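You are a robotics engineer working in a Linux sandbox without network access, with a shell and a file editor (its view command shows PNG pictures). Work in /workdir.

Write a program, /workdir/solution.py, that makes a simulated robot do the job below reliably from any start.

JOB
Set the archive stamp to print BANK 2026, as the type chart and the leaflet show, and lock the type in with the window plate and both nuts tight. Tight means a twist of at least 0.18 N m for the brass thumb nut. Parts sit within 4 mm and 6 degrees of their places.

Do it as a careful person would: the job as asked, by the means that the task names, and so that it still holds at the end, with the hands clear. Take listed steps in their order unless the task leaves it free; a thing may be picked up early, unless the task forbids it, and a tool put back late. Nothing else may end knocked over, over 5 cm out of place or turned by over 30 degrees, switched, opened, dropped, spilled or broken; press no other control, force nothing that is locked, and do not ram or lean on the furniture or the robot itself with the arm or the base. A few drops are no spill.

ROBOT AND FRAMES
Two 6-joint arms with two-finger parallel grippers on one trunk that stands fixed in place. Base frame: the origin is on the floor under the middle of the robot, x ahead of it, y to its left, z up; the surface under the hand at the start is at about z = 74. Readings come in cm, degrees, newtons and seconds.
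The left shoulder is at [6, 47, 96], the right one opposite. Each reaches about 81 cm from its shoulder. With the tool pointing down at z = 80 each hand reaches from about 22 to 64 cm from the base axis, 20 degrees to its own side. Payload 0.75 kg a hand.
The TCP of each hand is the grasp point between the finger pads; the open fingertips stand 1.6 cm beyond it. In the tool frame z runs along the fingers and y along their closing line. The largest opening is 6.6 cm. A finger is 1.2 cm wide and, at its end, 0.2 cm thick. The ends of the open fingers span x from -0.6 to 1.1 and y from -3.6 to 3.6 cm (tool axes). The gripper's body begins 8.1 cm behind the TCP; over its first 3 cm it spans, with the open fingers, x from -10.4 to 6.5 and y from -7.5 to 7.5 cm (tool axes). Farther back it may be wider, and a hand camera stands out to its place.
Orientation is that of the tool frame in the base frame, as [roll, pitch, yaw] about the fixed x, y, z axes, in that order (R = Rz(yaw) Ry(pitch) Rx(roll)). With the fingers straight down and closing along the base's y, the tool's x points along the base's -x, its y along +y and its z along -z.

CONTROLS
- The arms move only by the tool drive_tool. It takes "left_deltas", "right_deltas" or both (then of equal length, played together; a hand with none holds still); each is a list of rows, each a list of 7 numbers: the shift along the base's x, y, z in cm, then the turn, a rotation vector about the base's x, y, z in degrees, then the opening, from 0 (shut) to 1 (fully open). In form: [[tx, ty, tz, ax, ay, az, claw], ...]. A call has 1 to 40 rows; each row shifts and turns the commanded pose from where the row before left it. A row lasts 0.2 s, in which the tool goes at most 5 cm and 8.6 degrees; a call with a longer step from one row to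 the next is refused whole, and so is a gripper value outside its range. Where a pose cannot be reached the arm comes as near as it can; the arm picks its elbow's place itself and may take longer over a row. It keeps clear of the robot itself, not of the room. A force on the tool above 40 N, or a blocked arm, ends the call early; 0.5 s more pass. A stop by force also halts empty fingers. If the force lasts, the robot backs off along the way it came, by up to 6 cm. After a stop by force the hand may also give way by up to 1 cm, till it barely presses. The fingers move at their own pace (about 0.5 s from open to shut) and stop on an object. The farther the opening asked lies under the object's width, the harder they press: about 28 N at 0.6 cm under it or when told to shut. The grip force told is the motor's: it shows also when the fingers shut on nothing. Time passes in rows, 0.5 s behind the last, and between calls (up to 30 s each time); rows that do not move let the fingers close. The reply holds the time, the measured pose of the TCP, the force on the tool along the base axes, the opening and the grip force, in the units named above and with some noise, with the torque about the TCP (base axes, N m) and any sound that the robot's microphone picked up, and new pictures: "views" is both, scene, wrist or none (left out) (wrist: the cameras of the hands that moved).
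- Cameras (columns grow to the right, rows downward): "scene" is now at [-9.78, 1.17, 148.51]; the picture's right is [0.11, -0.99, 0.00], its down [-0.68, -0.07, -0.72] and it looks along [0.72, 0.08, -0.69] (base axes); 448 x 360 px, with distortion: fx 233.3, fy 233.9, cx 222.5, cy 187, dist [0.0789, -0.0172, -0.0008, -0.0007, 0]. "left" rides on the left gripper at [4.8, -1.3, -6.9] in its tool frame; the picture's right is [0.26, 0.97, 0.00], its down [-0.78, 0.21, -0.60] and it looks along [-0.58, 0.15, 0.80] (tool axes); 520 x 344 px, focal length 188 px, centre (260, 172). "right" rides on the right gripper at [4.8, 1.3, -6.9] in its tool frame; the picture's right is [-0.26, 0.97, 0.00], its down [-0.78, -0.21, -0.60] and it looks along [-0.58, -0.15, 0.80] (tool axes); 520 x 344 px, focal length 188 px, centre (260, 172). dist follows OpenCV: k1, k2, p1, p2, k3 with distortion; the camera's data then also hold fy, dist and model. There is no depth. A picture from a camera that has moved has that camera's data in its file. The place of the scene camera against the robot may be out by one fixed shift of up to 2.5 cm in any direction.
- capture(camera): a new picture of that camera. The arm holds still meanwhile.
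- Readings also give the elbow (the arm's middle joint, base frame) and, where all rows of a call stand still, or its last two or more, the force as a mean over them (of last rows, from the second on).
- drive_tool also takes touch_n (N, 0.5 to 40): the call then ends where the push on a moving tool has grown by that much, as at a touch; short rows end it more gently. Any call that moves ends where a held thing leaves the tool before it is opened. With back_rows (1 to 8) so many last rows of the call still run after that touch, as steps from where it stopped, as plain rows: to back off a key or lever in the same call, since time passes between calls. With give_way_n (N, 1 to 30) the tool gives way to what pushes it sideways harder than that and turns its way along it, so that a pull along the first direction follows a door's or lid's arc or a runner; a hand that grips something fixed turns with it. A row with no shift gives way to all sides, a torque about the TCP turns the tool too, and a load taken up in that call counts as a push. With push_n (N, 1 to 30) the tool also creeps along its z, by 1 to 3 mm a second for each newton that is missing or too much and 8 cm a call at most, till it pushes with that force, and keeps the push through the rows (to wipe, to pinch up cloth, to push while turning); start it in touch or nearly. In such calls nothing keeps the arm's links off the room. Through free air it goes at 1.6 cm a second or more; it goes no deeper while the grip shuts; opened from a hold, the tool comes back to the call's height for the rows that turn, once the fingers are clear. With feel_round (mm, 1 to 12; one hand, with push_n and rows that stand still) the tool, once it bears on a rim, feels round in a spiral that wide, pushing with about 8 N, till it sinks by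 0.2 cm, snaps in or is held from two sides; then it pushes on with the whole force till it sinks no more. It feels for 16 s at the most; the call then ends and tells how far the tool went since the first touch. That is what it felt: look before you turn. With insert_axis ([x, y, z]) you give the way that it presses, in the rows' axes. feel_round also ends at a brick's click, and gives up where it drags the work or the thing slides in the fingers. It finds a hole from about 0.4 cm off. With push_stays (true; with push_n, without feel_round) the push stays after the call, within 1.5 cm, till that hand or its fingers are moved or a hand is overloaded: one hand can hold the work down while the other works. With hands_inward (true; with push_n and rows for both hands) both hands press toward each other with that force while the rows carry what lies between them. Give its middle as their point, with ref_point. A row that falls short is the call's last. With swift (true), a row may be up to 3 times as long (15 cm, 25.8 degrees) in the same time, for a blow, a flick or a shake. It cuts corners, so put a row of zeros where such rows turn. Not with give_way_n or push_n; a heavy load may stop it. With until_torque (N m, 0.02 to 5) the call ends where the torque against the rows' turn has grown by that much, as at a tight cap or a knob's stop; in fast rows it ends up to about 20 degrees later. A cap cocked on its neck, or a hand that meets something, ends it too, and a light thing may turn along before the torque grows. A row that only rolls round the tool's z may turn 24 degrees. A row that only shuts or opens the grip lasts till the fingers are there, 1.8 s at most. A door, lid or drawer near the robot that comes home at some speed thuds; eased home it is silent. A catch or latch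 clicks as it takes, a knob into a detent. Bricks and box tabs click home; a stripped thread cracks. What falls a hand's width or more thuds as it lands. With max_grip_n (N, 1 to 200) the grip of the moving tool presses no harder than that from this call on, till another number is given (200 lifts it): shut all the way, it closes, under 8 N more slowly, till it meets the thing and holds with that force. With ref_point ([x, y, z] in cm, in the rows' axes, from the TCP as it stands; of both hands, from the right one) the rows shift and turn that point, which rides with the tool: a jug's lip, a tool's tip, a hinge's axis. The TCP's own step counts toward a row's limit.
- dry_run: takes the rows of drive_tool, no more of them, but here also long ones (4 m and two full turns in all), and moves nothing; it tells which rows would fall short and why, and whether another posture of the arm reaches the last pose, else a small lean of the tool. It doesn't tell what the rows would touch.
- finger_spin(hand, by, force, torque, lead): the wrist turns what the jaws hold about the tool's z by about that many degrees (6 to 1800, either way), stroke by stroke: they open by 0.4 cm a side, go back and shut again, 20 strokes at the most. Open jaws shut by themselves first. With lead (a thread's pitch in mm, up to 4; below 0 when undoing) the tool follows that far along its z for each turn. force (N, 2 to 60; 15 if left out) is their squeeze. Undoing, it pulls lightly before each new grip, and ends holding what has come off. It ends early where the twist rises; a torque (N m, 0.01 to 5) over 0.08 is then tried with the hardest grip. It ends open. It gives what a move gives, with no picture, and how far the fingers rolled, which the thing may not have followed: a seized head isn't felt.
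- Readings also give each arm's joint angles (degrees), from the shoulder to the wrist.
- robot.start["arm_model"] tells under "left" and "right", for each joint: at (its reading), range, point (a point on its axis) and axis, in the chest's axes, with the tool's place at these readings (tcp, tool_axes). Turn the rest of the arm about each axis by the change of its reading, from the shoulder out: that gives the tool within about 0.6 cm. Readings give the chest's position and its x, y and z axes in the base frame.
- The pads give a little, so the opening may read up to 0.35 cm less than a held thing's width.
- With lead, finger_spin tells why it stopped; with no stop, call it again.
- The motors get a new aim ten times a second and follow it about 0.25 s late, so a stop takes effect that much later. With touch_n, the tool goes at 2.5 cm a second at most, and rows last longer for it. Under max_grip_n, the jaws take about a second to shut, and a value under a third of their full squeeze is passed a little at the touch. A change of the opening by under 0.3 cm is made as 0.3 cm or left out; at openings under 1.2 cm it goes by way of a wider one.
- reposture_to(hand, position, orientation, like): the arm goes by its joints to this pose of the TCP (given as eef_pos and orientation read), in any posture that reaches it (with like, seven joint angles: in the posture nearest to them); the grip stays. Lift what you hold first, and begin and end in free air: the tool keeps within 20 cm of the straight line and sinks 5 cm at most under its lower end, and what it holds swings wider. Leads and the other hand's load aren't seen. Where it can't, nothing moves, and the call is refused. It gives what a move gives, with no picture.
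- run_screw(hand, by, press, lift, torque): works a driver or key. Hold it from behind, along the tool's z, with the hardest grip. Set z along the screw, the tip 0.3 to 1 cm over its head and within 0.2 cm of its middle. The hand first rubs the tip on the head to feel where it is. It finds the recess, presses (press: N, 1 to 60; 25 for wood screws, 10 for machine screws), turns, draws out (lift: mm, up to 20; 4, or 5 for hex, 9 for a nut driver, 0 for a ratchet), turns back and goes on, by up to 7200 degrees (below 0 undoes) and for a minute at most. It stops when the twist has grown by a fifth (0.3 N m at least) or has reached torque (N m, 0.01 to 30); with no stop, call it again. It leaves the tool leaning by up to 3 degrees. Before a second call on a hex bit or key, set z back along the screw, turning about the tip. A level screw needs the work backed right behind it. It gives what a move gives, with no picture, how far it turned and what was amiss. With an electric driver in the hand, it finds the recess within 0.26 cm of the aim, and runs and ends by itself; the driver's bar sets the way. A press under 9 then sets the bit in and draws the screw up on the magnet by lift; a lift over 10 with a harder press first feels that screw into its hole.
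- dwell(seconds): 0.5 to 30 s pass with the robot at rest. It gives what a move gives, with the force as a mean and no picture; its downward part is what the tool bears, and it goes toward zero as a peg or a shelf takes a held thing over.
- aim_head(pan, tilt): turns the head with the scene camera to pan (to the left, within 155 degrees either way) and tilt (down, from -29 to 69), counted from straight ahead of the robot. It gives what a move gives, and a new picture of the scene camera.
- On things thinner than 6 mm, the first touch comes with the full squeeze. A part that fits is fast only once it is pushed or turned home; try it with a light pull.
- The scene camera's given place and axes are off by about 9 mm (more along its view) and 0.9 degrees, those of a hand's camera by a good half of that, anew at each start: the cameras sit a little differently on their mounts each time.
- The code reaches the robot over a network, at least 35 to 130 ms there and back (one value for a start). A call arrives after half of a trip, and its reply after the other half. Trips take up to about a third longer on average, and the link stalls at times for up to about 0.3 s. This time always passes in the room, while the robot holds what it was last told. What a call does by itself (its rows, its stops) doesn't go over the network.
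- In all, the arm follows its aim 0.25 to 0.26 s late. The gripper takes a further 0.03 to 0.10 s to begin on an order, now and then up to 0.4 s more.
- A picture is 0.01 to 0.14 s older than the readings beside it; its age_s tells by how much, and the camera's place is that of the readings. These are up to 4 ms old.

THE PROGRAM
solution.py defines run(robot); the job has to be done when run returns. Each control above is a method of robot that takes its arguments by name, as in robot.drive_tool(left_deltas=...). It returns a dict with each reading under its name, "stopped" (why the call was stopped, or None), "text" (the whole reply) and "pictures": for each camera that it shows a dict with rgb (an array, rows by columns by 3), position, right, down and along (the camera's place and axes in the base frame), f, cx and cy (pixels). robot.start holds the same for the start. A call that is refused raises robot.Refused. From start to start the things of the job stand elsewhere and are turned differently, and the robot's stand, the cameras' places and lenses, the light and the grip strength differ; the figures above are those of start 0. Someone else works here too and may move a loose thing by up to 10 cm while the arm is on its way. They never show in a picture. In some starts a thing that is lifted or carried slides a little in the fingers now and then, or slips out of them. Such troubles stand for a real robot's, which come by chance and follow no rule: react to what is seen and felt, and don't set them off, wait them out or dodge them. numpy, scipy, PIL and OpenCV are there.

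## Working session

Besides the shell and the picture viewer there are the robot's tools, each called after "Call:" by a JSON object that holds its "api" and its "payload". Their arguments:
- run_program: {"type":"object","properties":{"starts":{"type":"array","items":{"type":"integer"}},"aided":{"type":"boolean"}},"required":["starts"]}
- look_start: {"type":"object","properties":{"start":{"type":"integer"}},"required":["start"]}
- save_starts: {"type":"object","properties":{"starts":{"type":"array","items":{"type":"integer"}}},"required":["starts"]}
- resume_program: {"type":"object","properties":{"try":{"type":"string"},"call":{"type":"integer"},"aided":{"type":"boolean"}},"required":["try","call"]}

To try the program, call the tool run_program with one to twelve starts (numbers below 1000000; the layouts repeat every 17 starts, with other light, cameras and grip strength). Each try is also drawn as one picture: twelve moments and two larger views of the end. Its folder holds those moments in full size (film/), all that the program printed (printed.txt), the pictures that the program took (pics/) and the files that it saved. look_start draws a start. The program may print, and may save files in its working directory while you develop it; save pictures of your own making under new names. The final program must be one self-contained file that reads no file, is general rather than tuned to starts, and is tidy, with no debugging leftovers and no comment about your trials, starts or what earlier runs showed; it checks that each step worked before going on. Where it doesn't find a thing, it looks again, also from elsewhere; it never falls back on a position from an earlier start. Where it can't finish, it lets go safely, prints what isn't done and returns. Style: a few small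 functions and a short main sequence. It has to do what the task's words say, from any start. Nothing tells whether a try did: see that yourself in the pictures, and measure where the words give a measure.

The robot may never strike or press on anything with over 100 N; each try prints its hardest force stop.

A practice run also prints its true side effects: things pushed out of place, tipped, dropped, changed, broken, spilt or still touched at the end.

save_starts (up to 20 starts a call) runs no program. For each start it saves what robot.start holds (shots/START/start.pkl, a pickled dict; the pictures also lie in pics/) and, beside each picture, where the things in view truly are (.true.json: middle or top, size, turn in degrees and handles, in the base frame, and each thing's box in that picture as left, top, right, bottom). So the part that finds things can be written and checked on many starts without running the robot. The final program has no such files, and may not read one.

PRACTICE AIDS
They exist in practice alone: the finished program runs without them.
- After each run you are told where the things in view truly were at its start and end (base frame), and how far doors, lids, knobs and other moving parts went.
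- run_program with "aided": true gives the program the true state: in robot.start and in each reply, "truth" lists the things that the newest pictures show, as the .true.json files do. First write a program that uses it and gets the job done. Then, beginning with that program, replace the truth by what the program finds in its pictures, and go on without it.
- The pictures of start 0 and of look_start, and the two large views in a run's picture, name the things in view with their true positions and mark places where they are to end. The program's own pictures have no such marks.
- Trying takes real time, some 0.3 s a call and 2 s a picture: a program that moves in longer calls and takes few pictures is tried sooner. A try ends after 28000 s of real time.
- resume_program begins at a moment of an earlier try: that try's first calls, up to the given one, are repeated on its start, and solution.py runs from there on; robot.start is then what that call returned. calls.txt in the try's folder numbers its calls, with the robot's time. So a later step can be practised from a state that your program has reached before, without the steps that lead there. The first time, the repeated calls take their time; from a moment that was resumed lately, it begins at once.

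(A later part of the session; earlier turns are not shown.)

```bash
cd /workdir && cat src/c_vision.py src/c_where.py
```

```text
# ---------------------------------------------------------------- seeing: draw a model, compare it with the picture

CHANNELS = np.float32([[.2, .2, .2], [1, 0, -1], [.5, -1, .5]]).T  # brightness and two colour differences


def blur(image, sigma):
    return cv2.GaussianBlur(image, (0, 0), sigma)


def grow(image, size):
    return cv2.dilate(image.astype(np.float32), np.ones((size, size)))


def in_front(corners, near=1.5):
    """The part of a polygon that lies before the lens."""
    kept = []
    for a, b in zip(np.roll(corners, 1, 0), corners):
        if (a[2] < near) != (b[2] < near):
            kept.append(a + (b - a) * (near - a[2]) / (b[2] - a[2]))
        if b[2] >= near:
            kept.append(b)
    return np.reshape(kept, (-1, 3))


def inside(corners, width, height):
    """Mask of the pixels whose middles lie in a polygon."""
    following, rows = np.roll(corners, 1, 0), np.arange(height)[:, None]
    row, edge = np.nonzero((corners[:, 1] <= rows) != (following[:, 1] <= rows))
    a, b = corners[edge], following[edge]
    column = a[:, 0] + (row - a[:, 1]) * (b[:, 0] - a[:, 0]) / (b[:, 1] - a[:, 1])
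    cuts = np.sort(row * width + np.clip(np.ceil(column), 0, width).astype(int))
    return np.repeat(np.arange(len(cuts) + 1) % 2 == 1, np.diff(np.r_[0, cuts, width * height])).reshape(height, width)


class View:
    """A picture, the mask of its usable pixels, and the pose and lens (f, cx, cy) of its camera."""

    def __init__(self, rgb, valid, pose, lens):
        self.rgb, self.valid, self.pose, self.lens = rgb, valid, pose, np.array(lens)
        self.size = np.array(valid.shape[::-1])

    def pixel(self, points):
        local = apply(inv(self.pose), points)
        return local[..., :2] / np.maximum(local[..., 2:], .5) * self.lens[0] + self.lens[1:]

    def ray(self, u, v):
        f, cx, cy = self.lens
        return np.stack([(u - cx) / f, (v - cy) / f, np.ones_like(u)], -1)

    def rays(self):
        return self.ray(*np.indices(self.valid.shape)[::-1])

    def sample(self, points):
        """The colours at a grid of points, and which of them are usable."""
        pixels = np.float32(self.pixel(points))
        rgb, valid = (cv2.remap(np.float32(a), pixels, None, cv2.INTER_LINEAR) for a in (self.rgb, self.valid))
        return rgb, valid > .99

    def shows(self, points):
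        """The share of the points that fall on usable pixels."""
        return self.sample(points[None])[1].mean()

    def crop(self, points, step):
        """The surroundings of the points, shrunk by the factor step."""
        pixels = self.pixel(points)
        low = np.clip(pixels.min(0) - 7 * step, 0, self.size - 4 * step).astype(int)
        size = np.maximum((np.minimum(pixels.max(0) + 7 * step, self.size) - low) // step, 4).astype(int)
        part = np.s_[low[1]:low[1] + size[1] * step, low[0]:low[0] + size[0] * step]
        rgb, valid = (cv2.resize(np.float32(a[part]), size, interpolation=cv2.INTER_AREA) for a in (self.rgb, self.valid))
        return View(rgb, valid > .99, self.pose, (self.lens + np.r_[0, .5 - low]) / step - (0, .5, .5))

    def overhead(self, middle, half, scale):
        """The square round a point, as if the camera looked straight down; scale is in pixels per cm."""
        pose, side = frame(self.pose[:3, 3], turn((180, 0, 0))), 2 * int(half * scale) + 1
        x, y, depth = apply(inv(pose), middle) * scale
        top = View(None, np.zeros((side, side)), pose, (depth, side // 2 - x, side // 2 - y))
        top.rgb, top.valid = self.sample(apply(pose, top.rays() * depth / scale))
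        return top

    def draw(self, bodies, zoom):
        """For each pixel of the zoomed picture, the number of the face there (0: none) and its inverse depth."""
        size, (f, cx, cy) = self.size * zoom, (self.lens + (0, .5, .5)) * zoom - (0, .5, .5)
        faces, nearness = np.zeros(size[::-1], np.int32), np.zeros(size[::-1], np.float32)
        across, down = np.float32((np.arange(size[0]) - cx) / f), np.float32((np.arange(size[1]) - cy) / f)
        number = 1
        for model, pose in bodies:
            local = inv(self.pose) @ pose
            points, normals = apply(local, model.points), model.normals @ local[:3, :3].T
            offsets = (normals * points[model.starts[:-1]]).sum(1)
            for i in np.flatnonzero(offsets < -.02):
                corners = points[model.starts[i]:model.starts[i + 1]]
                corners = corners if corners[:, 2].min() > 1.5 else in_front(corners)
                if len(corners) < 3:
                    continue
                pixels = corners[:, :2] / corners[:, 2:] * f + (cx, cy)
                (u0, v0), (u1, v1) = np.clip([pixels.min(0), pixels.max(0) + 2], 0, size).astype(int)
                if u0 < u1 and v0 < v1:
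                    a, b, c = np.float32(normals[i] / offsets[i])
                    near = np.minimum(a * across[u0:u1] + (b * down[v0:v1, None] + c), np.float32(1 / corners[:, 2].min()))
                    hit = inside(pixels - (u0, v0), u1 - u0, v1 - v0) & (near > nearness[v0:v1, u0:u1])
                    np.copyto(nearness[v0:v1, u0:u1], near, where=hit)
                    faces[v0:v1, u0:u1][hit] = number + i
            number += len(offsets)
        return faces, nearness

    def paint(self, faces, colours):
        return blur(cv2.resize(colours[faces], self.size, interpolation=cv2.INTER_AREA), .7)

    def detail(self, rgb):
        """Edges and fine marks, without the slow changes of light and shadow."""
        weight = np.float32(self.valid)
        fine, coarse = (blur(rgb * weight[..., None], s) / (blur(weight, s)[..., None] + 1e-3) for s in (.7, 2.5))
        return (fine - coarse) @ CHANNELS * weight[..., None]


def palette(bodies):
    return np.concatenate([np.float32([TABLE])] + [model.colours for model, _ in bodies])


def compare(view, bodies, colours, recolour):
    """How well the first body matches the view, and the normal equations for a step of its pose."""
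    model, pose = bodies[0]
    faces, nearness = view.draw(bodies, 3)
    middles, nearness = faces[1::3, 1::3], nearness[1::3, 1::3]
    if recolour:
        miss, numbers = (view.rgb - view.paint(faces, colours))[view.valid], middles[view.valid]
        sums = np.stack([np.bincount(numbers, channel, len(colours)) for channel in miss.T], 1)
        colours += (sums + 3 * (palette(bodies) - colours)) / (np.bincount(numbers, minlength=len(colours)) + 3)[:, None]
    drawn, seen = view.detail(view.paint(faces, colours)), view.detail(view.rgb)
    own = (middles > 0) & (middles <= len(model.colours))
    near, blocked = grow(nearness * own, 5), grow(nearness * ~own, 7)
    across, down = (cv2.Scharr(drawn, -1, *order, scale=1 / 32) for order in ((1, 0), (0, 1)))
    used = (blocked < near * 1.02) & (grow(~view.valid, 3) == 0) & ((across ** 2 + down ** 2 + drawn ** 2).sum(2) > 1)
    allowed = 20 + (.5 if recolour else 3) * blur((drawn ** 2).sum(2), 1.5)
    weight = 1 / (1 + blur(((seen - drawn) ** 2).sum(2), 1) / allowed)[used] / 400
    across, down, near, seen, drawn = across[used], down[used], near[used], seen[used], drawn[used]
    rays, local = view.ray(*np.nonzero(used)[::-1]), inv(view.pose) @ pose
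    shifts = np.stack([-across, -down, across * rays[:, :1] + down * rays[:, 1:2]], 2) @ local[:3, :3]
    shifts *= view.lens[0] * near[:, None, None]
    turns = np.radians(np.cross(apply(inv(local), rays / near[:, None])[:, None], shifts))
    slopes = np.concatenate([shifts, turns], 2).reshape(-1, 6)
    weighted = slopes.T * np.repeat(weight, 3)
    score = (seen * drawn).sum() / np.sqrt(((seen ** 2).sum() + 500) * ((drawn ** 2).sum() + 500))
    return score, weighted @ slopes, weighted @ (seen - drawn).ravel()


def fit(view, model, guess, slack, others=(), steps=(2, 1), start=None, recolour=True):
    """The score and pose of the best match near the guess; slack is how far that may be off, in the model's axes."""
    pose, prior = guess if start is None else start, np.diag(np.power(slack, -2.))
    for step in steps:
        part, colours = view.crop(apply(pose, model.points), step), palette([(model, pose), *others])
        for count in range(8):
            score, curvature, slope = compare(part, [(model, pose), *others], colours, recolour and step <= 2)
            change = np.linalg.solve(curvature + prior, slope + prior @ gap(np.eye(4), inv(pose) @ guess))
            pose = pose @ moved(np.eye(4), change)
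            if count and change @ curvature @ change < .3:
                break
    return score, pose


def search(view, parts, guesses, reach, scale):
    """Slide each guess over the table to its best match. Returns the scores and poses, the best first."""
    points = np.concatenate([apply(guesses[0] @ offset, model.points) for model, offset in parts])
    middle = (points.min(0) + points.max(0)) / 2
    half = norm(points - middle, axis=1).max() + 4 / scale
    stamp, area = view.overhead(middle, half, scale), view.overhead(middle, half + reach, scale)
    stamp.valid[:], seen, found = True, area.detail(area.rgb), []
    for guess in guesses:
        bodies = [(model, guess @ offset) for model, offset in parts]
        faces = stamp.draw(bodies, 2)[0]
        drawn = stamp.detail(stamp.paint(faces, palette(bodies)))
        energy = cv2.matchTemplate((seen ** 2).sum(2), grow(faces[::2, ::2] > 0, 5), cv2.TM_CCORR)
        scores = cv2.matchTemplate(seen, drawn, cv2.TM_CCORR) / np.sqrt((energy + .1 * (drawn ** 2).sum()) * (drawn ** 2).sum())
        _, score, _, place = cv2.minMaxLoc(scores)
        x, y = (np.array(place) - len(scores) // 2) / scale
        found.append((score, at(x, -y) @ guess))
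    return sorted(found, key=lambda match: -match[0])


def hand_view(picture, pose):
    """The view of a hand's camera, with the colours scaled so that the table has its usual one."""
    rgb = np.float32(picture['rgb'])
    table = np.median(rgb[(rgb[..., 2] > 1.1 * rgb[..., 0]) & (rgb[..., 2] > 50)], 0)
    lens = picture['f'], picture['cx'] - .5, picture['cy'] - .5
    return View(rgb * np.float32(TABLE / table), np.ones(rgb.shape[:2], bool), pose, lens)


def told_camera(picture):
    axes = Rotation.from_matrix(np.c_[picture['right'], picture['down'], picture['along']])
    return frame(picture['position'], axes.as_matrix())


def true_mount(picture, told_mount, width):
    """Where a camera sits on its tool, judged by where it shows the fingertips."""
    view = hand_view(picture, told_mount)
    light = view.rgb.max(2, keepdims=True)
    dark = np.percentile(light, 25)
    view.rgb = np.float32(BLACK + np.clip((light - dark - 8) / (100 - dark), 0, 1) * np.subtract(TABLE, BLACK))
    pixels, fingers = np.indices(view.valid.shape)[::-1].transpose(1, 2, 0), at(.06, .07, .21)
    for steps, radius in (((8, 4), 90), ((4, 2), 65), ((2, 1), 55)):
        tips = view.pixel(apply(fingers, [(0, -width / 2, 1.6), (0, width / 2, 1.6)]))
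        view.valid = norm(pixels[:, :, None] - tips, axis=3).min(2) < radius
        _, fingers = fit(view, Model(finger_faces(width)), fingers, (.6, .6, .6, .1, .1, .1), steps=steps, recolour=False)
    return inv(fingers) @ view.pose


# ---------------------------------------------------------------- finding the things on the table

MIDDLE = np.array([45, 10, TABLE_Z + 1.5])  # of the part of the table that the hands can reach
LOOSE = (1.5, 1.5, .4, 2, 2, 15)  # how far a thing's guessed pose may be off


class Thing:
    def __init__(self, name, pose, score=0.):
        self.name, self.pose, self.score, self.model = name, pose, score, MODELS[name]

    @property
    def body(self):
        return self.model, self.pose

    @property
    def points(self):
        return apply(self.pose, self.model.points)

    def distance(self, places):
        """From places on the table to the thing's outline."""
        local = apply(inv(self.pose), places)[..., :2]
        return norm(np.maximum(abs(local) - abs(self.model.points[:, :2]).max(0), 0), axis=-1)

    def blocks(self, points, margin=.3):
        """Whether a point lies within the outline of what stands higher than it."""
        local, own = apply(inv(self.pose), points)[:, None], self.model.points
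        beyond = (own[:, 2:] > local[..., 2:] - margin) & (abs(own[:, :2]) > abs(local[..., :2]) - margin)
        return beyond.any(1).all(1).any()


def mosaic(views):
    """One view of the table from far above; each place comes from the camera that stood most nearly over it."""
    total, weights = 0, 1e-6
    for view in views:
        top = view.overhead(MIDDLE, 55, 4)
        weight = (top.valid * blur(np.float32(top.valid), 2) ** 8 / norm(top.rays(), axis=2) ** 10)[..., None]
        total, weights = total + top.rgb * weight, weights + weight
    return View(np.float32(total / weights), weights[..., 0] > 1e-4, at(*MIDDLE + (0, 0, 1000), roll=180), (4000, 220, 220))


def spots(top):
    """Small patches in the mosaic that are less blue than the table round them: their places, and the likely kind."""
    red, green, blue = np.where(top.valid[..., None], top.rgb, np.float32(TABLE)).transpose(2, 0, 1)
    warmth = (red - blue) / (red + blue + 20)
    ground = cv2.morphologyEx(warmth, cv2.MORPH_OPEN, np.ones((23, 23)))
    peaks, places = blur(warmth - ground, 2.5), apply(top.pose, top.rays() * 1000)
    for v, u in zip(*np.nonzero((peaks == grow(peaks, 13)) & (peaks > .03) & (ground < -.07) & (places[..., 0] < 76))):
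        r, g, b = cv2.getRectSubPix(top.rgb, (7, 7), (int(u), int(v))).mean((0, 1))
        yield places[v, u], 'spacer' if peaks[v, u] < .17 else 'nut' if g - b > .4 * (r - b) else 'type'


def read_face(view, pose):
    """The glyph that best matches the face of a type, and how well."""
    x, y = np.mgrid[-1.1:1.11:.1, -.9:.91:.1]
    face = view.sample(apply(pose, np.dstack([x, y, np.full_like(x, 2.6)])))[0][..., 1]
    signs = {name: blur(np.float32(glyph_picture(name)), 8)[10:191:10, 30:171:10] for name in STROKES}
    return max((cv2.matchTemplate(face, sign, cv2.TM_CCOEFF_NORMED).max(), name) for name, sign in signs.items())


def recognise(view, kind, place, others=()):
    """The type, spacer or nut that best explains the view near a place."""
    yaws = {'type': range(0, 360, 15), 'spacer': range(-90, 90, 15), 'nut': [0]}[kind]
    found = []
    for _, pose in search(view, [(MODELS[kind], at())], [at(*place[:2], TABLE_Z, yaw) for yaw in yaws], 1.5, 7)[:3]:
        _, pose = fit(view, MODELS[kind], pose, LOOSE, others, steps=(1,))
        legible, name = read_face(view, pose) if kind == 'type' else (1, kind)
        score, pose = fit(view, MODELS[name], pose, LOOSE, others, steps=(1,), recolour=False)
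        found.append(Thing(name, pose, score * legible * view.shows(apply(pose, MODELS[name].points)) ** .5))
    return max(found, key=lambda thing: thing.score)


def find_things(views):
    top, things = mosaic(views), []
    for name, parts in (('block', [(MODELS['block'], at())]), ('plate', [(MODELS['plate'], at(z=REST_HEIGHT)), (MODELS['rest'], at())])):
        score, pose = search(top, parts, [at(*MIDDLE[:2], TABLE_Z, yaw) for yaw in range(-90, 90, 3)], 35, 3)[0]
        things.append(Thing(name, pose @ parts[0][1], score))
        top.valid &= things[-1].distance(apply(top.pose, top.rays() * 1000)) > (0 if name == 'block' else 1.5)
    for place, kind in spots(top):
        hull = apply(at(*place[:2], TABLE_Z), np.r_[ring(2, 0), ring(1.5, 2.6)])
        nearest = sorted(views, key=lambda view: norm(view.pose[:3, 3] - place) / (view.shows(hull) ** 3 + .01))
        things.append(max((recognise(view, kind, place) for view in nearest[:2]), key=lambda thing: thing.score))
    return things
```

```bash
cd /workdir && cat src/d_arm.py src/e_bench.py
```

```text
# ---------------------------------------------------------------- the arms

TRAVEL_Z = TABLE_Z + 11  # at this height of the TCP, hand and load pass over everything


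class Arm:
    """One arm with its camera. Its joints are soft and stick, so each is led by its sag and by its friction."""

    def __init__(self, robot, side):
        self.robot, self.side = robot, side
        model, picture = robot.start['arm_model'][side], robot.start['pictures'][side]
        shoulder, elbow, wrist = np.array(model['point'])[[1, 3, 5]]
        self.shoulder = shoulder + robot.start['chest position']
        self.links = norm([elbow - shoulder, wrist - elbow, model['tcp'] - wrist], axis=1)
        self.sag, self.friction = np.array([0, -1.2, -.5, 0, 0, 0]), np.array([.1, 1.1, .45, .15, .18, .5])
        self.error = np.zeros(6)  # from the pose that is read to the pose that the camera shows
        self.load, self.hold = None, None  # the thing in the fingers, and its pose in the tool frame
        self.note(robot.start)
        self.command, self.opening = self.reading, min(self.width, 6.6)
        self.told_mount = inv(self.reading) @ told_camera(picture)
        self.mount = true_mount(picture, self.told_mount, self.width)
        self.aim(self.reading)

    def note(self, reply):
        self.reply, self.width = reply, reply[self.side + '_width']
        self.reading = at(*reply[self.side + '_eef_pos'], *reply[self.side + '_orientation'][::-1])

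    @property
    def pose(self):
        return moved(self.reading, self.error)

    @property
    def twist(self):
        return self.joints(self.reading)[5]

    def offset(self, pose):
        """From the origin of that pose to that of the load."""
        return gap(pose, self.pose @ self.hold)[:3]

    def look(self):
        picture = self.robot.capture(camera=self.side)['pictures'][self.side]
        self.reading = told_camera(picture) @ inv(self.told_mount)
        view = hand_view(picture, self.pose @ self.mount)
        fingers = np.zeros(view.valid.shape, np.uint8)
        for hull in finger_hulls(self.width):
            cv2.fillConvexPoly(fingers, cv2.convexHull(np.int32(view.pixel(apply(self.pose, hull)).round())), 1)
        view.valid = grow(fingers, 5) == 0
        return view

    def align(self, view, seen, true):
        """Correct the poses of the hand and its view, so that what was seen at one pose lies at the other."""
        self.error = gap(self.reading, true @ inv(seen) @ self.pose)
        view.pose = self.pose @ self.mount

    def stretch(self, pose):
        return norm(apply(pose, (0, 0, -self.links[2])) - self.shoulder)

    def joints(self, pose):
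        upper, fore, hand = self.links
        x, y, z = apply(pose, (0, 0, -hand)) - self.shoulder
        span = np.clip(self.stretch(pose), 5, upper + fore - .1)
        yaw, slope = np.degrees([np.arctan2(y, x), np.arctan2(-z, np.hypot(x, y))])
        rise, fall = (np.degrees(np.arccos((a * a + span * span - b * b) / (2 * a * span)))
                      for a, b in ((upper, fore), (fore, upper)))
        wrist = inv(at(yaw=yaw, pitch=slope + fall)) @ pose @ at(pitch=-90)
        return np.r_[yaw, slope - rise, rise + fall, Rotation.from_matrix(wrist[:3, :3]).as_euler('XYX', degrees=True)]

    def tool(self, q):
        upper, fore, hand = self.links
        return (at(*self.shoulder, q[0], q[1]) @ at(upper, pitch=q[2]) @ at(fore, roll=q[3])
                @ at(pitch=q[4], roll=q[5]) @ at(hand, pitch=90))

    def reaches(self, pose, limit=59.3):
        pose = moved(pose, -self.error)
        if not 18 < self.stretch(pose) < limit:
            return False
        swivel, bend, roll = self.joints(pose)[3:]
        return abs(swivel) < 110 and 22 < bend < 108 and abs(roll) < 160

    def aim(self, command):
        """Give the commanded pose outright, so that later steps count from a known one."""
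        angles = Rotation.from_matrix(command[:3, :3]).as_euler('xyz', degrees=True)
        try:
            self.note(self.robot.reposture_to(hand=self.side, position=list(command[:3, 3]), orientation=list(angles),
                                              like=self.reply[self.side + '_joint angles']))
            self.command = command
        except self.robot.Refused:
            pass  # the earlier command stands

    def send(self, commands, **options):
        rows = []
        for command in commands:
            step = gap(self.command, command)
            count = int(max(norm(step[:3]) / 4.8, norm(step[3:]) / 8.4)) + 1
            rows += [[*step / count, self.opening / 6.6]] * count
            self.command = command
        for first in range(0, len(rows), 40):
            self.note(self.robot.drive_tool(**{self.side + '_deltas': rows[first:first + 40]}, **options))
            if self.reply['stopped']:
                reason, self.command = self.reply['stopped'], self.reading
                self.aim(self.reading)
                raise Trouble(reason)

    def glide(self, *goals, pace=3.):
        """Go through the goals on straight lines. Returns the last joint angles and the side each was led from."""
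        q = self.joints(self.reading)
        side = np.clip((self.joints(self.command) - q - self.sag) / self.friction, -1, 1)
        commands = []
        for goal in goals:
            first, goal = q, moved(goal, -self.error)
            start, last = self.tool(first), self.joints(goal)
            count = 3 + int(max(norm(goal[:3, 3] - start[:3, 3]) / pace, abs(last - first)[3:].max() / 7) * 1.3)
            for share in (1 - np.cos(np.linspace(0, np.pi, count + 1)[1:])) / 2:
                way = self.tool(first + share * (last - first))
                way[:3, 3] = start[:3, 3] + share * (goal[:3, 3] - start[:3, 3])
                before, q = q, self.joints(way)
                side = np.clip(side + (q - before) / .08, -1, 1)
                commands.append(self.tool(q + self.sag + side * self.friction))
        self.send(commands)
        return q, side

    def move(self, *goals, within=.3, tries=4):
        """Go through free air, and correct till the hand is that near to the last goal."""
        learnt, nearest = (self.sag, self.friction), np.inf
        for count in range(tries):
            before = self.joints(self.reading)
            q, side = self.glide(*goals)
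            short = np.clip(q - self.joints(self.reading), -1, 1)
            far = abs(q - before).max() > 8
            self.sag = np.clip(self.sag + short * (.8 if far else .45), -4, 4)
            self.friction = np.clip(self.friction + short * side * (.03 if far else .1), (.08, .8, .3, .1, .1, .1), 1.6)
            goals = goals[-1:]
            miss = norm(gap(self.pose, goals[0]) * (1, 1, .5, .1, .1, .1))
            if miss < within:
                return
            nearest = min(nearest, norm(gap(self.pose, goals[0])[:3]))
            if count and miss > within + 1 or count > 2 and nearest > max(.5, 2 * within):
                self.sag, self.friction = learnt
                self.relax()
                raise Trouble(f'the {self.side} hand is held back')

    def press(self, depth):
        """Bear straight down on what the tool touches, as hard as if it were aimed that much deeper."""
        q, reach = self.joints(self.command), norm((self.command[:3, 3] - self.shoulder)[:2])
        levers = np.array([0, reach, reach - self.links[0] * np.cos(np.radians(q[1])), 0, 0, 0])
        self.send([self.tool(q + np.degrees(share * depth * levers / (levers @ levers))) for share in (.3, .6, 1, 1)])

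    def sway(self, shifts):
        """Lead the TCP through level shifts from its aim by the wrist alone, which sticks least; a press stays on."""
        wrist = apply(self.command, (0, 0, -self.links[2]))
        swings = [np.degrees(np.cross(self.command[:3, 2], (x, y, 0)) / self.links[2]) for x, y in shifts]
        self.send([frame(wrist, turn(swing) @ self.command[:3, :3]) @ at(z=self.links[2]) for swing in swings])

    def lift(self, height):
        """Rise or sink a little by the shoulder alone, and leave that joint free of any urge to go on."""
        angle = -np.degrees(height / norm((self.command[:3, 3] - self.shoulder)[:2]))
        q, lead = self.joints(self.command), np.array([0, np.sign(angle) * self.friction[1], 0, 0, 0, 0])
        step = np.array([0, angle, 0, 0, -angle, 0])
        self.send([self.tool(q + step * a + lead * b) for a, b in ((0, .6), (.3, 1), (.7, 1), (1, 1), (1, 1), (1, 1), (1, 0))])

    def hop(self, shift):
        """Rise by the shoulder alone, and come down again that far aside to press as before."""
        rise = np.array([0, -2 * self.friction[1] - 1.3, 0, 0, 0, 0])
        self.send([self.tool(self.joints(self.command) + rise * share) for share in (.5, 1, 1)])
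        self.sway([shift])
        self.send([self.tool(self.joints(self.command) - rise * share) for share in (.3, .55, .7, .8, .9, 1, 1)])

    def travel(self, goal, within=.6):
        """Go up, over and down."""
        corners = [raised(pose, TRAVEL_Z - pose[2, 3]) for pose in (self.pose, goal) if pose[2, 3] < TRAVEL_Z - .5]
        self.move(*corners, goal, within=within)

    def park(self):
        place = at(self.shoulder[0] + 26, self.shoulder[1], TRAVEL_Z + 6) @ DOWN
        if norm(gap(self.pose, place)[:3]) > 5:
            self.travel(place, within=5)

    def roll(self, to, pace=23., **options):
        """Turn the last joint to that angle. Returns whether a torque stopped it before."""
        command, angle = self.command, to - self.joints(self.command)[5]
        count = int(abs(angle) / pace) + 1
        rows = [[0, 0, 0, *command[:3, 2] * angle / count, self.opening / 6.6]] * count
        self.note(self.robot.drive_tool(**{self.side + '_deltas': rows}, **options))
        reason = self.reply['stopped'] or ''
        self.command = self.reading if reason else command @ at(yaw=angle)
        if reason:
            self.aim(command @ at(yaw=self.twist - self.joints(command)[5]))
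        return 'torque' in reason

    def relax(self):
        """Stop pressing on anything."""
        self.send([self.tool(self.joints(self.reading) + self.sag)] * 2)

    def grip(self, opening):
        self.opening = opening
        self.send([self.command] * 3)


# ---------------------------------------------------------------- keeping track of the things

SEEN = .45  # the least score of a match that counts


def upright(pose, z):
    return at(*pose[:2, 3], z, heading(pose))


def viewpoint(arm, x, y, height):
    """The most nearly upright pose of the hand from which its camera sees that place on the table."""
    bearing = np.degrees(np.arctan2(y - arm.shoulder[1], x - arm.shoulder[0]))
    poses = [at(x, y, TABLE_Z, bearing, -tilt) @ at(yaw=-bearing) @ at(2, 0, height) @ DOWN for tilt in range(0, 45, 3)]
    return next((pose for pose in poses if arm.reaches(pose, 58.5)), poses[-1])


class Bench:
    """Both arms, the block with the parts that are mounted on it, and the loose things."""

    def __init__(self, robot):
        self.left, self.right = Arm(robot, 'left'), Arm(robot, 'right')
        self.arms = self.left, self.right
        self.block, self.mounted, self.loose, self.surveys = None, [], [], 0

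    def use(self, arm):
        (self.right if arm is self.left else self.left).park()
        return arm

    def mount(self, name, pose):
        """From now on, count a part at this pose in the block's frame as a piece of the block."""
        self.mounted.append(name)
        self.block.model = Model(self.block.model.faces + placed(MODELS[name].faces, pose))

    def survey(self):
        """Look over the whole table, each time from other places."""
        aside, views = (0, 3, -3)[self.surveys % 3], []
        self.surveys += 1
        for arm, lanes in ((self.right, (-3, -22)), (self.left, (41, 18))):
            self.use(arm)
            for y, way in zip(lanes, (1, -1)):
                for x in (25, 34, 43, 52, 61)[::way]:
                    arm.travel(viewpoint(arm, x - abs(aside), y + aside, 14 + aside / 2), within=1.5)
                    views.append(arm.look())
        block, *things = find_things(views)
        self.loose = [thing for thing in things if thing.score > (.25 if thing.name == 'plate' else SEEN)]
        for thing in self.loose:
            thing.pose = upright(thing.pose, TABLE_Z + REST_HEIGHT * (thing.name == 'plate'))
        if self.block is None:
            self.measure_block(block)

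    def measure_block(self, block):
        self.left.travel(viewpoint(self.left, *block.pose[:2, 3], 14))
        view = self.left.look()
        _, pose = search(view, [(block.model, at())], [block.pose @ at(yaw=yaw) for yaw in range(-8, 9, 2)], 3, 4)[0]
        score, pose = fit(view, block.model, pose, (1, 1, 1, 2, 2, 3), steps=(4, 2, 1))
        if score < SEEN:
            raise Trouble('the stamp block was not found')
        self.block = Thing('block', upright(pose, TABLE_Z))
        self.left.align(view, pose, self.block.pose)

    def sight_block(self, arm, anew=False):
        """Take a picture, and correct the hand's pose by the block in it."""
        view = arm.look()
        others = [(arm.load.model, arm.pose @ arm.hold)] if arm.load else []
        slack, steps = ((.6, .6, .6, .3, .3, 1), (8, 4, 2, 1)) if anew else ((.4, .1, .4, .3, .3, 1), (2, 1))
        score, pose = fit(view, self.block.model, self.block.pose, slack, others, steps)
        if score < SEEN:
            raise Trouble('the stamp block is not in sight')
        arm.align(view, pose, self.block.pose)
        return view

    def sight_load(self, arm, view=None):
        """Measure how the thing sits in the fingers."""
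        view, thing = view or arm.look(), arm.load
        across = abs(arm.hold[1, :3])
        slack = np.r_[.3 - .25 * across, .3 + 3 * across]
        score, pose = fit(view, thing.model, arm.pose @ arm.hold, slack, [self.block.body], (4, 2, 1))
        if score < (.25 if thing.name == 'spacer' else SEEN) or arm.width < .5:  # the spacer has few marks
            raise Trouble(f'{thing.name} is not in the fingers as it should be')
        arm.hold = inv(arm.pose) @ pose

    def sight(self, arm, thing, anew=False):
        """Take a picture of a loose thing; correct its place, and the height and lean of the hand."""
        view, z = arm.look(), thing.pose[2, 3]
        if anew and thing.name != 'plate':
            match = recognise(view, 'type' if thing.name in STROKES else thing.name, thing.pose[:3, 3])
            if match.name != thing.name or match.score < SEEN:
                raise Trouble(f'{thing.name} is no longer where it was')
            thing.pose = upright(match.pose, z)
        others = [(MODELS['rest'], raised(thing.pose, -REST_HEIGHT))] if thing.name == 'plate' else []
        score, pose = fit(view, thing.model, thing.pose, (1, 1, .4, 1.5, 1.5, 6), others, (8, 4, 2, 1) if others and anew else (2, 1))
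        if score < SEEN:
            raise Trouble(f'{thing.name} is no longer where it was')
        thing.pose = upright(pose, z)
        arm.align(view, pose, thing.pose)

    def find(self, name, arm):
        matches = [thing for thing in self.loose if thing.name == name]
        if not matches:
            raise Trouble(f'{name} was not found')
        return min(matches, key=lambda thing: -thing.score if name == 'spacer' else norm(thing.pose[:3, 3] - arm.shoulder))
```

```bash
cd /workdir && cat src/f_handle.py src/g_job.py src/h_nut.py src/i_main.py
```

```text
# ---------------------------------------------------------------- taking things and putting them down

def grip_pose(name, yaw, tilt=0):
    """A pose of the tool, in the frame of the thing, that holds it. At yaw 0 the fingers close along its y."""
    pad_height = {'nut': .95, 'plate': .3, 'spacer': 1.75}.get(name, 1.9)
    off_centre = 2.5 * (name == 'plate')  # so that the camera sees an end of the window from above
    return at(z=pad_height, yaw=yaw) @ at(-off_centre, pitch=tilt) @ at(.1, 0, 1) @ DOWN


def span(thing, grip):
    """How wide the thing is between the fingers."""
    if thing.name in WIDTH:
        return 2.2 if abs(grip[0, 1]) > .7 else WIDTH[thing.name]
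    return 2.6 if thing.name == 'nut' else 4.6


def hand_outline(opening):
    """Points on the outside of the fingers, the gripper's body and the camera, in the tool frame."""
    edges = [((x0, s * (opening / 2 + .3), 1.6), (x1, s * (opening / 2 + 1.8), -3))
             for s in (-1, 1) for x0, x1 in ((-.3, -1.2), (.75, 2))]
    edges += [((x, -7.5, -8.1), (x, 7.5, -8.1)) for x in (-10.4, -5, 2, 6.5)] + [((7.5, -3.5, -6), (7.5, 3.5, -6))]
    return np.concatenate([np.linspace(a, b, 10) for a, b in edges])


def is_free(bench, thing, pose, opening):
    """Whether the hand at that pose keeps clear of the table and of all other things."""
    points = apply(pose, hand_outline(opening))
    others = [other for other in (bench.block, *bench.loose) if other is not thing]
    return points[:, 2].min() > TABLE_Z and not any(other.blocks(points) for other in others)


def can_take(bench, arm, thing, pose, grip):
    tool = pose @ grip
    return (arm.reaches(tool) and arm.reaches(tool @ at(z=-7), 60) and arm.reaches(raised(tool, 6), 60)
            and is_free(bench, thing, tool, span(thing, grip) + 1.4))


def grasp(arm, thing, tool):
    """Go down to that pose, shut the fingers, which square the thing up between them, and lift it."""
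    arm.move(tool @ at(z=-2), tool, within=.15)
    arm.grip(0)
    grip = inv(thing.pose) @ arm.pose
    if not -.5 < arm.width - span(thing, grip) < .25:
        raise Trouble(f'the fingers missed {thing.name}')
    skew = (np.degrees(np.arctan2(grip[1, 1], grip[0, 1])) + 45) % 90 - 45
    arm.load, arm.hold = thing, inv(grip) @ at(yaw=skew)
    arm.hold[1, 3] = 0
    arm.move(raised(arm.pose, 3.5), within=1)


def take(bench, arm, thing, grip):
    def tool():
        """A round thing keeps the heading that the grip was chosen for."""
        return at(*thing.pose[:3, 3], planned if thing.name == 'nut' else heading(thing.pose)) @ grip

    planned = heading(thing.pose)
    bench.use(arm).opening = min(span(thing, grip) + 1.6, 6.6)
    arm.travel(tool() @ at(z=-7.5))
    bench.sight(arm, thing, anew=True)
    arm.move(tool() @ at(z=-3.5))
    bench.sight(arm, thing)
    bench.loose.remove(thing)
    grasp(arm, thing, tool())


def press_down(arm, pose, depth=.5):
    """Lower the load to a pose and on, till something bears it. Returns how far above the pose it stays."""
    for count in (1, 2, 3):
        arm.glide(raised(pose, -depth * count) @ inv(arm.hold), pace=1)
        above = (arm.pose @ arm.hold)[2, 3] - pose[2, 3]
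        if above > .3 - depth * count:
            break
    return above


def let_go(arm, room=1.4):
    arm.relax()
    thing, thing.pose = arm.load, arm.pose @ arm.hold
    arm.load = None
    arm.grip(min(arm.width + room, 6.6))
    arm.move(arm.pose @ at(z=-4), within=1)
    return thing


def put_down(bench, arm, pose):
    arm.travel(raised(pose, 1.5) @ inv(arm.hold), within=.4)
    bench.sight_load(arm)
    press_down(arm, pose)
    thing = let_go(arm, 1.8)
    thing.pose = upright(thing.pose, TABLE_Z)
    bench.loose.append(thing)


def free_poses(bench, thing):
    """Places on the table with room round them, those in front of the block first."""
    places = np.array([(x, y, TABLE_Z) for x in range(27, 61, 2) for y in range(-31, 50, 2)], float)
    room = np.min([other.distance(places) for other in (bench.block, *bench.loose) if other is not thing], 0)
    places = places[room > 4]
    places = places[np.argsort(norm(places[:, :2] - (33, 1), axis=1))[:25]]
    return [at(*place, yaw) for place in places for yaw in sorted(range(-180, 180, 15), key=abs)]


def put_aside(bench, arm):
    for pose in free_poses(bench, arm.load):
        if can_take(bench, arm, arm.load, pose, inv(arm.hold)):
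            return put_down(bench, arm, pose)
    raise Trouble(f'there is no room for {arm.load.name}')


def relay(bench, thing, arm, wanted):
    """Set the thing down at a place from which that arm can take it with one of the wanted grips."""
    def awkwardness(helper, yaw, tilt):
        swivel, _, roll = helper.joints(thing.pose @ grip_pose(thing.name, yaw, tilt))[3:]
        return abs(tilt) + abs((yaw + 45) % 90 - 45) * (thing.name != 'nut') + abs(swivel) / 10 + abs(roll) / 20

    yaws = range(0, 360, 15) if thing.name == 'nut' else [yaw + skew for yaw in range(0, 360, 90) for skew in (-16, -8, 0, 8, 16)]
    ways = [(helper, yaw, tilt) for helper in (bench.right, bench.left) for yaw in yaws for tilt in range(-44, 45, 4)]
    targets = [pose for pose in free_poses(bench, thing) if any(arm.reaches(pose @ grip, 58.5) for grip in wanted)]
    for helper, yaw, tilt in sorted(ways, key=lambda way: awkwardness(*way)):
        if can_take(bench, helper, thing, thing.pose, grip_pose(thing.name, yaw, tilt)):
            squared = grip_pose(thing.name, yaw if thing.name == 'nut' else round(yaw / 90) * 90, tilt)
            for pose in targets:
                if can_take(bench, helper, thing, pose, squared):
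                    take(bench, helper, thing, grip_pose(thing.name, yaw, tilt))
                    return put_down(bench, helper, at(*pose[:3, 3], heading(pose @ squared @ helper.hold)))
    raise Trouble(f'{thing.name} is out of reach')


def fetch(bench, name, arm, yaws, tilt=0):
    """Get the thing into that hand, with the tool turned against it by one of the yaws and by the tilt."""
    wanted = [grip_pose(name, yaw, tilt) for yaw in yaws]
    if arm.load and (name == 'plate' or any(is_near(inv(arm.hold), grip, .7, .7, .6, 10) for grip in wanted)):
        return
    for holder in bench.arms:
        if holder.load:
            put_aside(bench, holder)
    thing = bench.find(name, arm)
    for _ in range(3):
        for grip in wanted:
            if can_take(bench, arm, thing, thing.pose, grip):
                return take(bench, arm, thing, at(y=.3 * (name == 'spacer')) @ grip)
        relay(bench, thing, arm, wanted)
    raise Trouble(f'{name} could not be brought into reach')


# ---------------------------------------------------------------- the type and the plate

ROW = ('B', 'A', 'N', 'K', 'spacer', '2', '0', '2', '6')  # from the right end of the channel
WIGGLE = np.array([size * np.array([np.cos(i * np.pi / 4), np.sin(i * np.pi / 4)])
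                   for i, size in enumerate([*np.linspace(.1, .28, 13), .2, .1, 0], 1)])


def hover(bench, arm, pose, height, before=0):
    """Bring the load to just over its place on the block. Measure both there, and first from higher and further right."""
    high = raised(pose, height + 2.3)
    arm.travel(at(y=-before) @ high @ inv(arm.hold))
    bench.sight_load(arm, bench.sight_block(arm, anew=True))
    arm.move(*[goal @ inv(arm.hold) for goal in [high] * bool(before) + [raised(pose, height)]], within=.15)
    bench.sight_load(arm, bench.sight_block(arm))


def leave_seated(bench, arm, place):
    """Let go of a part and check that it lies at that place on the block; if not, take it up again."""
    seat, grip = bench.block.pose @ place, inv(arm.hold)
    thing = let_go(arm)
    view = bench.sight_block(arm)
    if thing.name == 'plate':
        wrong, slack = [at(z=.6), at(z=1.3), at(z=1.8)], (.2, .3, .3, 2, .3, 1)
    else:
        wrong, slack = [at(x, 0, .35, pitch=pitch) for x in (-.3, .3) for pitch in (-13, 13)], (.2, .3, .2, 2, 2, 2)
    guesses = [seat, thing.pose] + [seat @ offset for offset in wrong]
    score, thing.pose = max((fit(view, thing.model, guess, slack, [bench.block.body]) for guess in guesses), key=lambda match: match[0])
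    print('SET', thing.name, '%.2f' % score, gap(seat, thing.pose))
    if score < SEEN:
        raise Trouble(f'{thing.name} is not to be seen on the block')
    if not is_near(seat, thing.pose, .4, .5, .4, 8):
        grasp(arm, thing, upright(thing.pose, thing.pose[2, 3]) @ grip)
        raise Trouble(f'{thing.name} did not lie in its place')
    bench.mount(thing.name, place)


def set_type(bench, name):
    """Dip the front edge of the foot into the channel, draw it against the wall, straighten up and slide it home."""
    arm, half, depth = bench.left, WIDTH[name] / 2, RIM - FLOOR
    start = sum(WIDTH[other] for other in bench.mounted) - HALF_LENGTH
    aside = min(.4, HALF_LENGTH - start - 2 * half - .2)

    def piece(x, y, z, tilt):
        return bench.block.pose @ at(x - HALF_WIDTH, start + half + y, FLOOR + z, pitch=-tilt, roll=-2) @ at(1.5)

    fetch(bench, name, arm, [-90])
    hover(bench, arm, piece(.4, .5, depth, 10), .6, before=4)
    for way in ((.4, aside, depth + .4, 10), (.4, aside, -.25, 10), (-.35, aside, -.25, 10), (-.35, aside, -.25, 0), (0, -.4, -.1, 0)):
        arm.glide(piece(*way) @ inv(arm.hold), pace=.5)
    above = press_down(arm, piece(0, -.3, 0, 0))
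    print('  above %.2f' % above)
    if above > .4:
        raise Trouble(f'{name} does not go into the channel')
    leave_seated(bench, arm, at(0, start + half, FLOOR))


def set_plate(bench):
    """Hook a corner of the window over the end of the row, draw it against the row, level the plate and press it down."""
    arm, top = bench.left, FLOOR + 2.55 - PLATE_SEAT

    def plate(x, y, z, pitch=0, roll=0):
        return bench.block.pose @ at(x - 1.1, y + HALF_LENGTH, PLATE_SEAT + z, 0, pitch, roll) @ at(1.1, -HALF_LENGTH)

    def lead(*ways):
        """Returns where the plate has got to, counted from its seat."""
        for way in ways:
            arm.glide(plate(*way) @ inv(arm.hold), pace=.5)
        print('  plate', np.array(way), gap(plate(0, 0, 0), arm.pose @ arm.hold))
        return gap(plate(0, 0, 0), arm.pose @ arm.hold)

    fetch(bench, 'plate', arm, [-90])
    hover(bench, arm, plate(.35, .3, top, 9, -1.5), .7)
    middle = lead((.35, .3, top - .4, 9, -1.5), (.3, -.55, top - .4, 9, -1.5))[1] + .3  # the window is longer than the row
    lead((.3, middle - .2, top - .4, 9), (-.3, middle - .2, top - .4, 9), (-.3, middle - .1, top - .5))
    heights = [top]
    for aside in (0, 0, .25, -.25, .5, 0, .25, -.25):
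        x, y, z = arm.offset(plate(0, 0, 0))
        if z > .95:
            lead((-.1, middle + aside, top - .4), (-.05, middle + aside, 1))
        else:
            lead((x, y, max(z - .3, 0)))
        arm.press(.8)
        arm.sway(WIGGLE * 1.5)
        heights.append(arm.offset(plate(0, 0, 0))[2])
        print('  wiggled', arm.offset(plate(0, 0, 0)))
        if max(heights[-2:]) < .22:
            return leave_seated(bench, arm, at(z=PLATE_SEAT))
    raise Trouble('the plate does not go down over the type and the studs')


# ---------------------------------------------------------------- the nuts

PITCH, NUT_SEAT = .1, TABLE_Z + PLATE_SEAT + PLATE_THICKNESS


def leaning(arm, stud):
    """The most nearly upright pose of the tool on a stud that the arm reaches with ease."""
    bearing = np.degrees(np.arctan2(*(stud[:3, 3] - arm.shoulder)[1::-1]))
    poses = [at(*stud[:3, 3], bearing, -tilt) @ DOWN for tilt in np.arange(0, 14, .5)]
    return next((pose for pose in poses if arm.reaches(pose @ at(z=-2.5), 58.7)), poses[-1])


def nut_on(bench, arm, stud):
    """Look at a stud with the empty hand. Returns the nut on it, if there is one."""
    bench.use(arm).travel(leaning(arm, raised(stud, 5)))
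    view = bench.sight_block(arm, anew=True)
    red, _, blue = np.median(view.sample(apply(stud, ring(.8, .4))[None])[0][0], 0)
    print('  brass', red / blue)
    if red > 1.6 * blue:
        _, pose = fit(view, MODELS['nut'], raised(stud, -.6), (.1, .1, .4, .3, .3, .1), [bench.block.body])
        return Thing('nut', at(*stud[:2, 3], pose[2, 3]))


def play(arm):
    """How far the tool follows when it is led to and fro along its closing line."""
    across, places = .7 * arm.pose[:2, 1], []
    for way in (1, -2, 2, -1):
        arm.sway(np.outer((.35, .7, 1), way * across))
        places.append(arm.pose[:2, 3])
    print('  play', norm(places[2] - places[1]))
    return norm(places[2] - places[1])


def find_hole(arm, stud):
    """Set the nut down on the end of the stud at one place after another, till it sinks and is held from the sides."""
    arm.glide(at(*-arm.offset(stud)) @ arm.pose, pace=.3)
    arm.press(.8)
    aims = np.array([(0, 0)] * 4 + [(.2, 0), (-.2, 0), (0, .2), (0, -.2), (0, 0), (.35, 0), (-.35, 0), (0, 0)]) @ arm.pose[:2, :2].T
    for aim, following in zip(aims, aims[1:]):
        landing = arm.offset(stud)
        print('  land', aim, landing)
        if landing[2] > .25:
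            arm.press(.5)
        elif landing[2] < -.2 or norm(landing[:2] - aim) < .22:
            arm.sway(WIGGLE)
            print('   ->', arm.offset(stud))
            if arm.offset(stud)[2] < max(landing[2], 0) - .15 and play(arm) < .4:
                return
        arm.hop(following - aim + .8 * (aim - landing[:2]))
    raise Trouble('the nut does not go onto the stud')


def start_nut(bench, arm, stud):
    """Fetch a nut, press it onto the stud and turn it in by half a turn."""
    error, tool = arm.error, leaning(arm, stud)
    fetch(bench, 'nut', arm, sorted(range(-180, 180, 15), key=abs), -lean(tool))
    arm.error = error
    arm.aim(arm.command)
    hover(bench, arm, frame(stud[:3, 3], (tool @ arm.hold)[:3, :3]), .8)
    find_hole(arm, stud)
    before = arm.offset(stud)
    arm.roll(160, 12, until_torque=.15)
    print('  turned', arm.twist, before, arm.offset(stud))
    if arm.width < 2:
        raise Trouble('the nut has left the fingers')
    arm.relax()
    arm.load = None
    return Thing('nut', at(*stud[:2, 3], stud[2, 3] - .35))


def regrip_nut(bench, arm, nut, angle):
    """Open the fingers, turn them back to that angle and shut them round the nut, just clear of the plate."""
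    arm.grip(3.8)
    arm.roll(angle)
    view = arm.look()
    score, seen = fit(view, nut.model, nut.pose, (.3, .3, .02, .3, .3, .1), [bench.block.body])
    if score < .35:
        raise Trouble('the nut is not on its stud')
    arm.align(view, frame(seen[:3, 3]), frame(nut.pose[:3, 3]))
    for _ in range(4):
        x, y, z = (*nut.pose[:2, 3], NUT_SEAT + .3) - apply(arm.pose, (0, 0, 1.6))
        if abs(z) > .18:
            arm.lift(z)
        elif np.hypot(x, y) > .15:
            arm.sway([(x, y)] * 2)
    arm.grip(0)
    print('  nut %.2f' % score, gap(nut.pose, seen)[:3], (*nut.pose[:2, 3], NUT_SEAT + .3) - apply(arm.pose, (0, 0, 1.6)), arm.width)


def tighten_nut(bench, arm, nut):
    """Run the nut down stroke by stroke till it bears on the plate; then turn on slowly to well over the torque asked."""
    for _ in range(12):
        regrip_nut(bench, arm, nut, -160)
        height = max(nut.pose[2, 3] - NUT_SEAT, 0)
        bears = arm.roll(160, 23 if height > .25 else 10, until_torque=.15)
        print('  stroke', bears, arm.twist, height, arm.reply[arm.side + '_torque'][2], arm.reply[arm.side + '_grasp_force'])
        nut.pose = raised(nut.pose, -min((arm.twist + 160) / 360 * PITCH, height))
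        for torque in (.27, .21) * bears:
            regrip_nut(bench, arm, nut, -45)
            if arm.roll(-15, 3, until_torque=torque):
                print('  tight', torque, arm.twist)
                return
    raise Trouble('the nut does not get tight')


def set_nut(bench, arm, side):
    stud = bench.block.pose @ at(0, side * STUD_Y, STUD_TOP)
    nut = None if arm.load else nut_on(bench, arm, stud)
    if nut:
        arm.opening = 3.8
        arm.move(at(*stud[:2, 3], NUT_SEAT + .6) @ frame(axes=leaning(arm, stud)[:3, :3]) @ at(z=-1.6), within=.2)
    tighten_nut(bench, arm, nut or start_nut(bench, arm, stud))
    arm.grip(3.8)
    arm.move(raised(arm.pose, 4), within=1)
    nut = nut_on(bench, arm, stud)
    print('  NUT', nut and nut.pose[2, 3] - NUT_SEAT)
    if not nut or nut.pose[2, 3] > NUT_SEAT + .3:
        raise Trouble('the nut does not sit on the plate')
    bench.mount('nut', at(0, side * STUD_Y, NUT_SEAT - TABLE_Z))


# ---------------------------------------------------------------- the job

def recover(bench):
    """Raise the hands. Unless one of them still holds its thing, look over the table again."""
    for arm in bench.arms:
        if not arm.load or arm.width < .5:
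            arm.load = None
            arm.grip(min(arm.width + 1.4, 6.6))
        if arm.pose[2, 3] < TRAVEL_Z - 2:
            arm.move(raised(arm.pose, 4), within=1)
    if not any(arm.load for arm in bench.arms):
        bench.survey()


def attempt(bench, step, *details):
    """Do a step, with several goes if need be. Returns whether it is done."""
    for count in range(5):
        try:
            if count:
                recover(bench)
            step(bench, *details)
            return True
        except Trouble as trouble:
            print(f'Trouble: {trouble}.')
    return False


def clear_hands(bench):
    """Put down what the hands still hold, and draw them back."""
    for arm in bench.arms:
        for action in (lambda: arm.load and put_aside(bench, arm), lambda: arm.grip(6.6), arm.park):
            try:
                action()
            except Trouble as trouble:
                print(f'Trouble: {trouble}.')


def run(robot):
    bench = Bench(robot)
    steps = [('finding the parts', Bench.survey), *((f'setting {name}', set_type, name) for name in ROW),
             ('the plate', set_plate), ('the right nut', set_nut, bench.right, -1), ('the left nut', set_nut, bench.left, 1)]
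    while steps and attempt(bench, *steps[0][1:]):
        del steps[0]
    clear_hands(bench)
    print('Not done: ' + ', '.join(step[0] for step in steps) + '.' if steps else 'The stamp is set and locked.')
```

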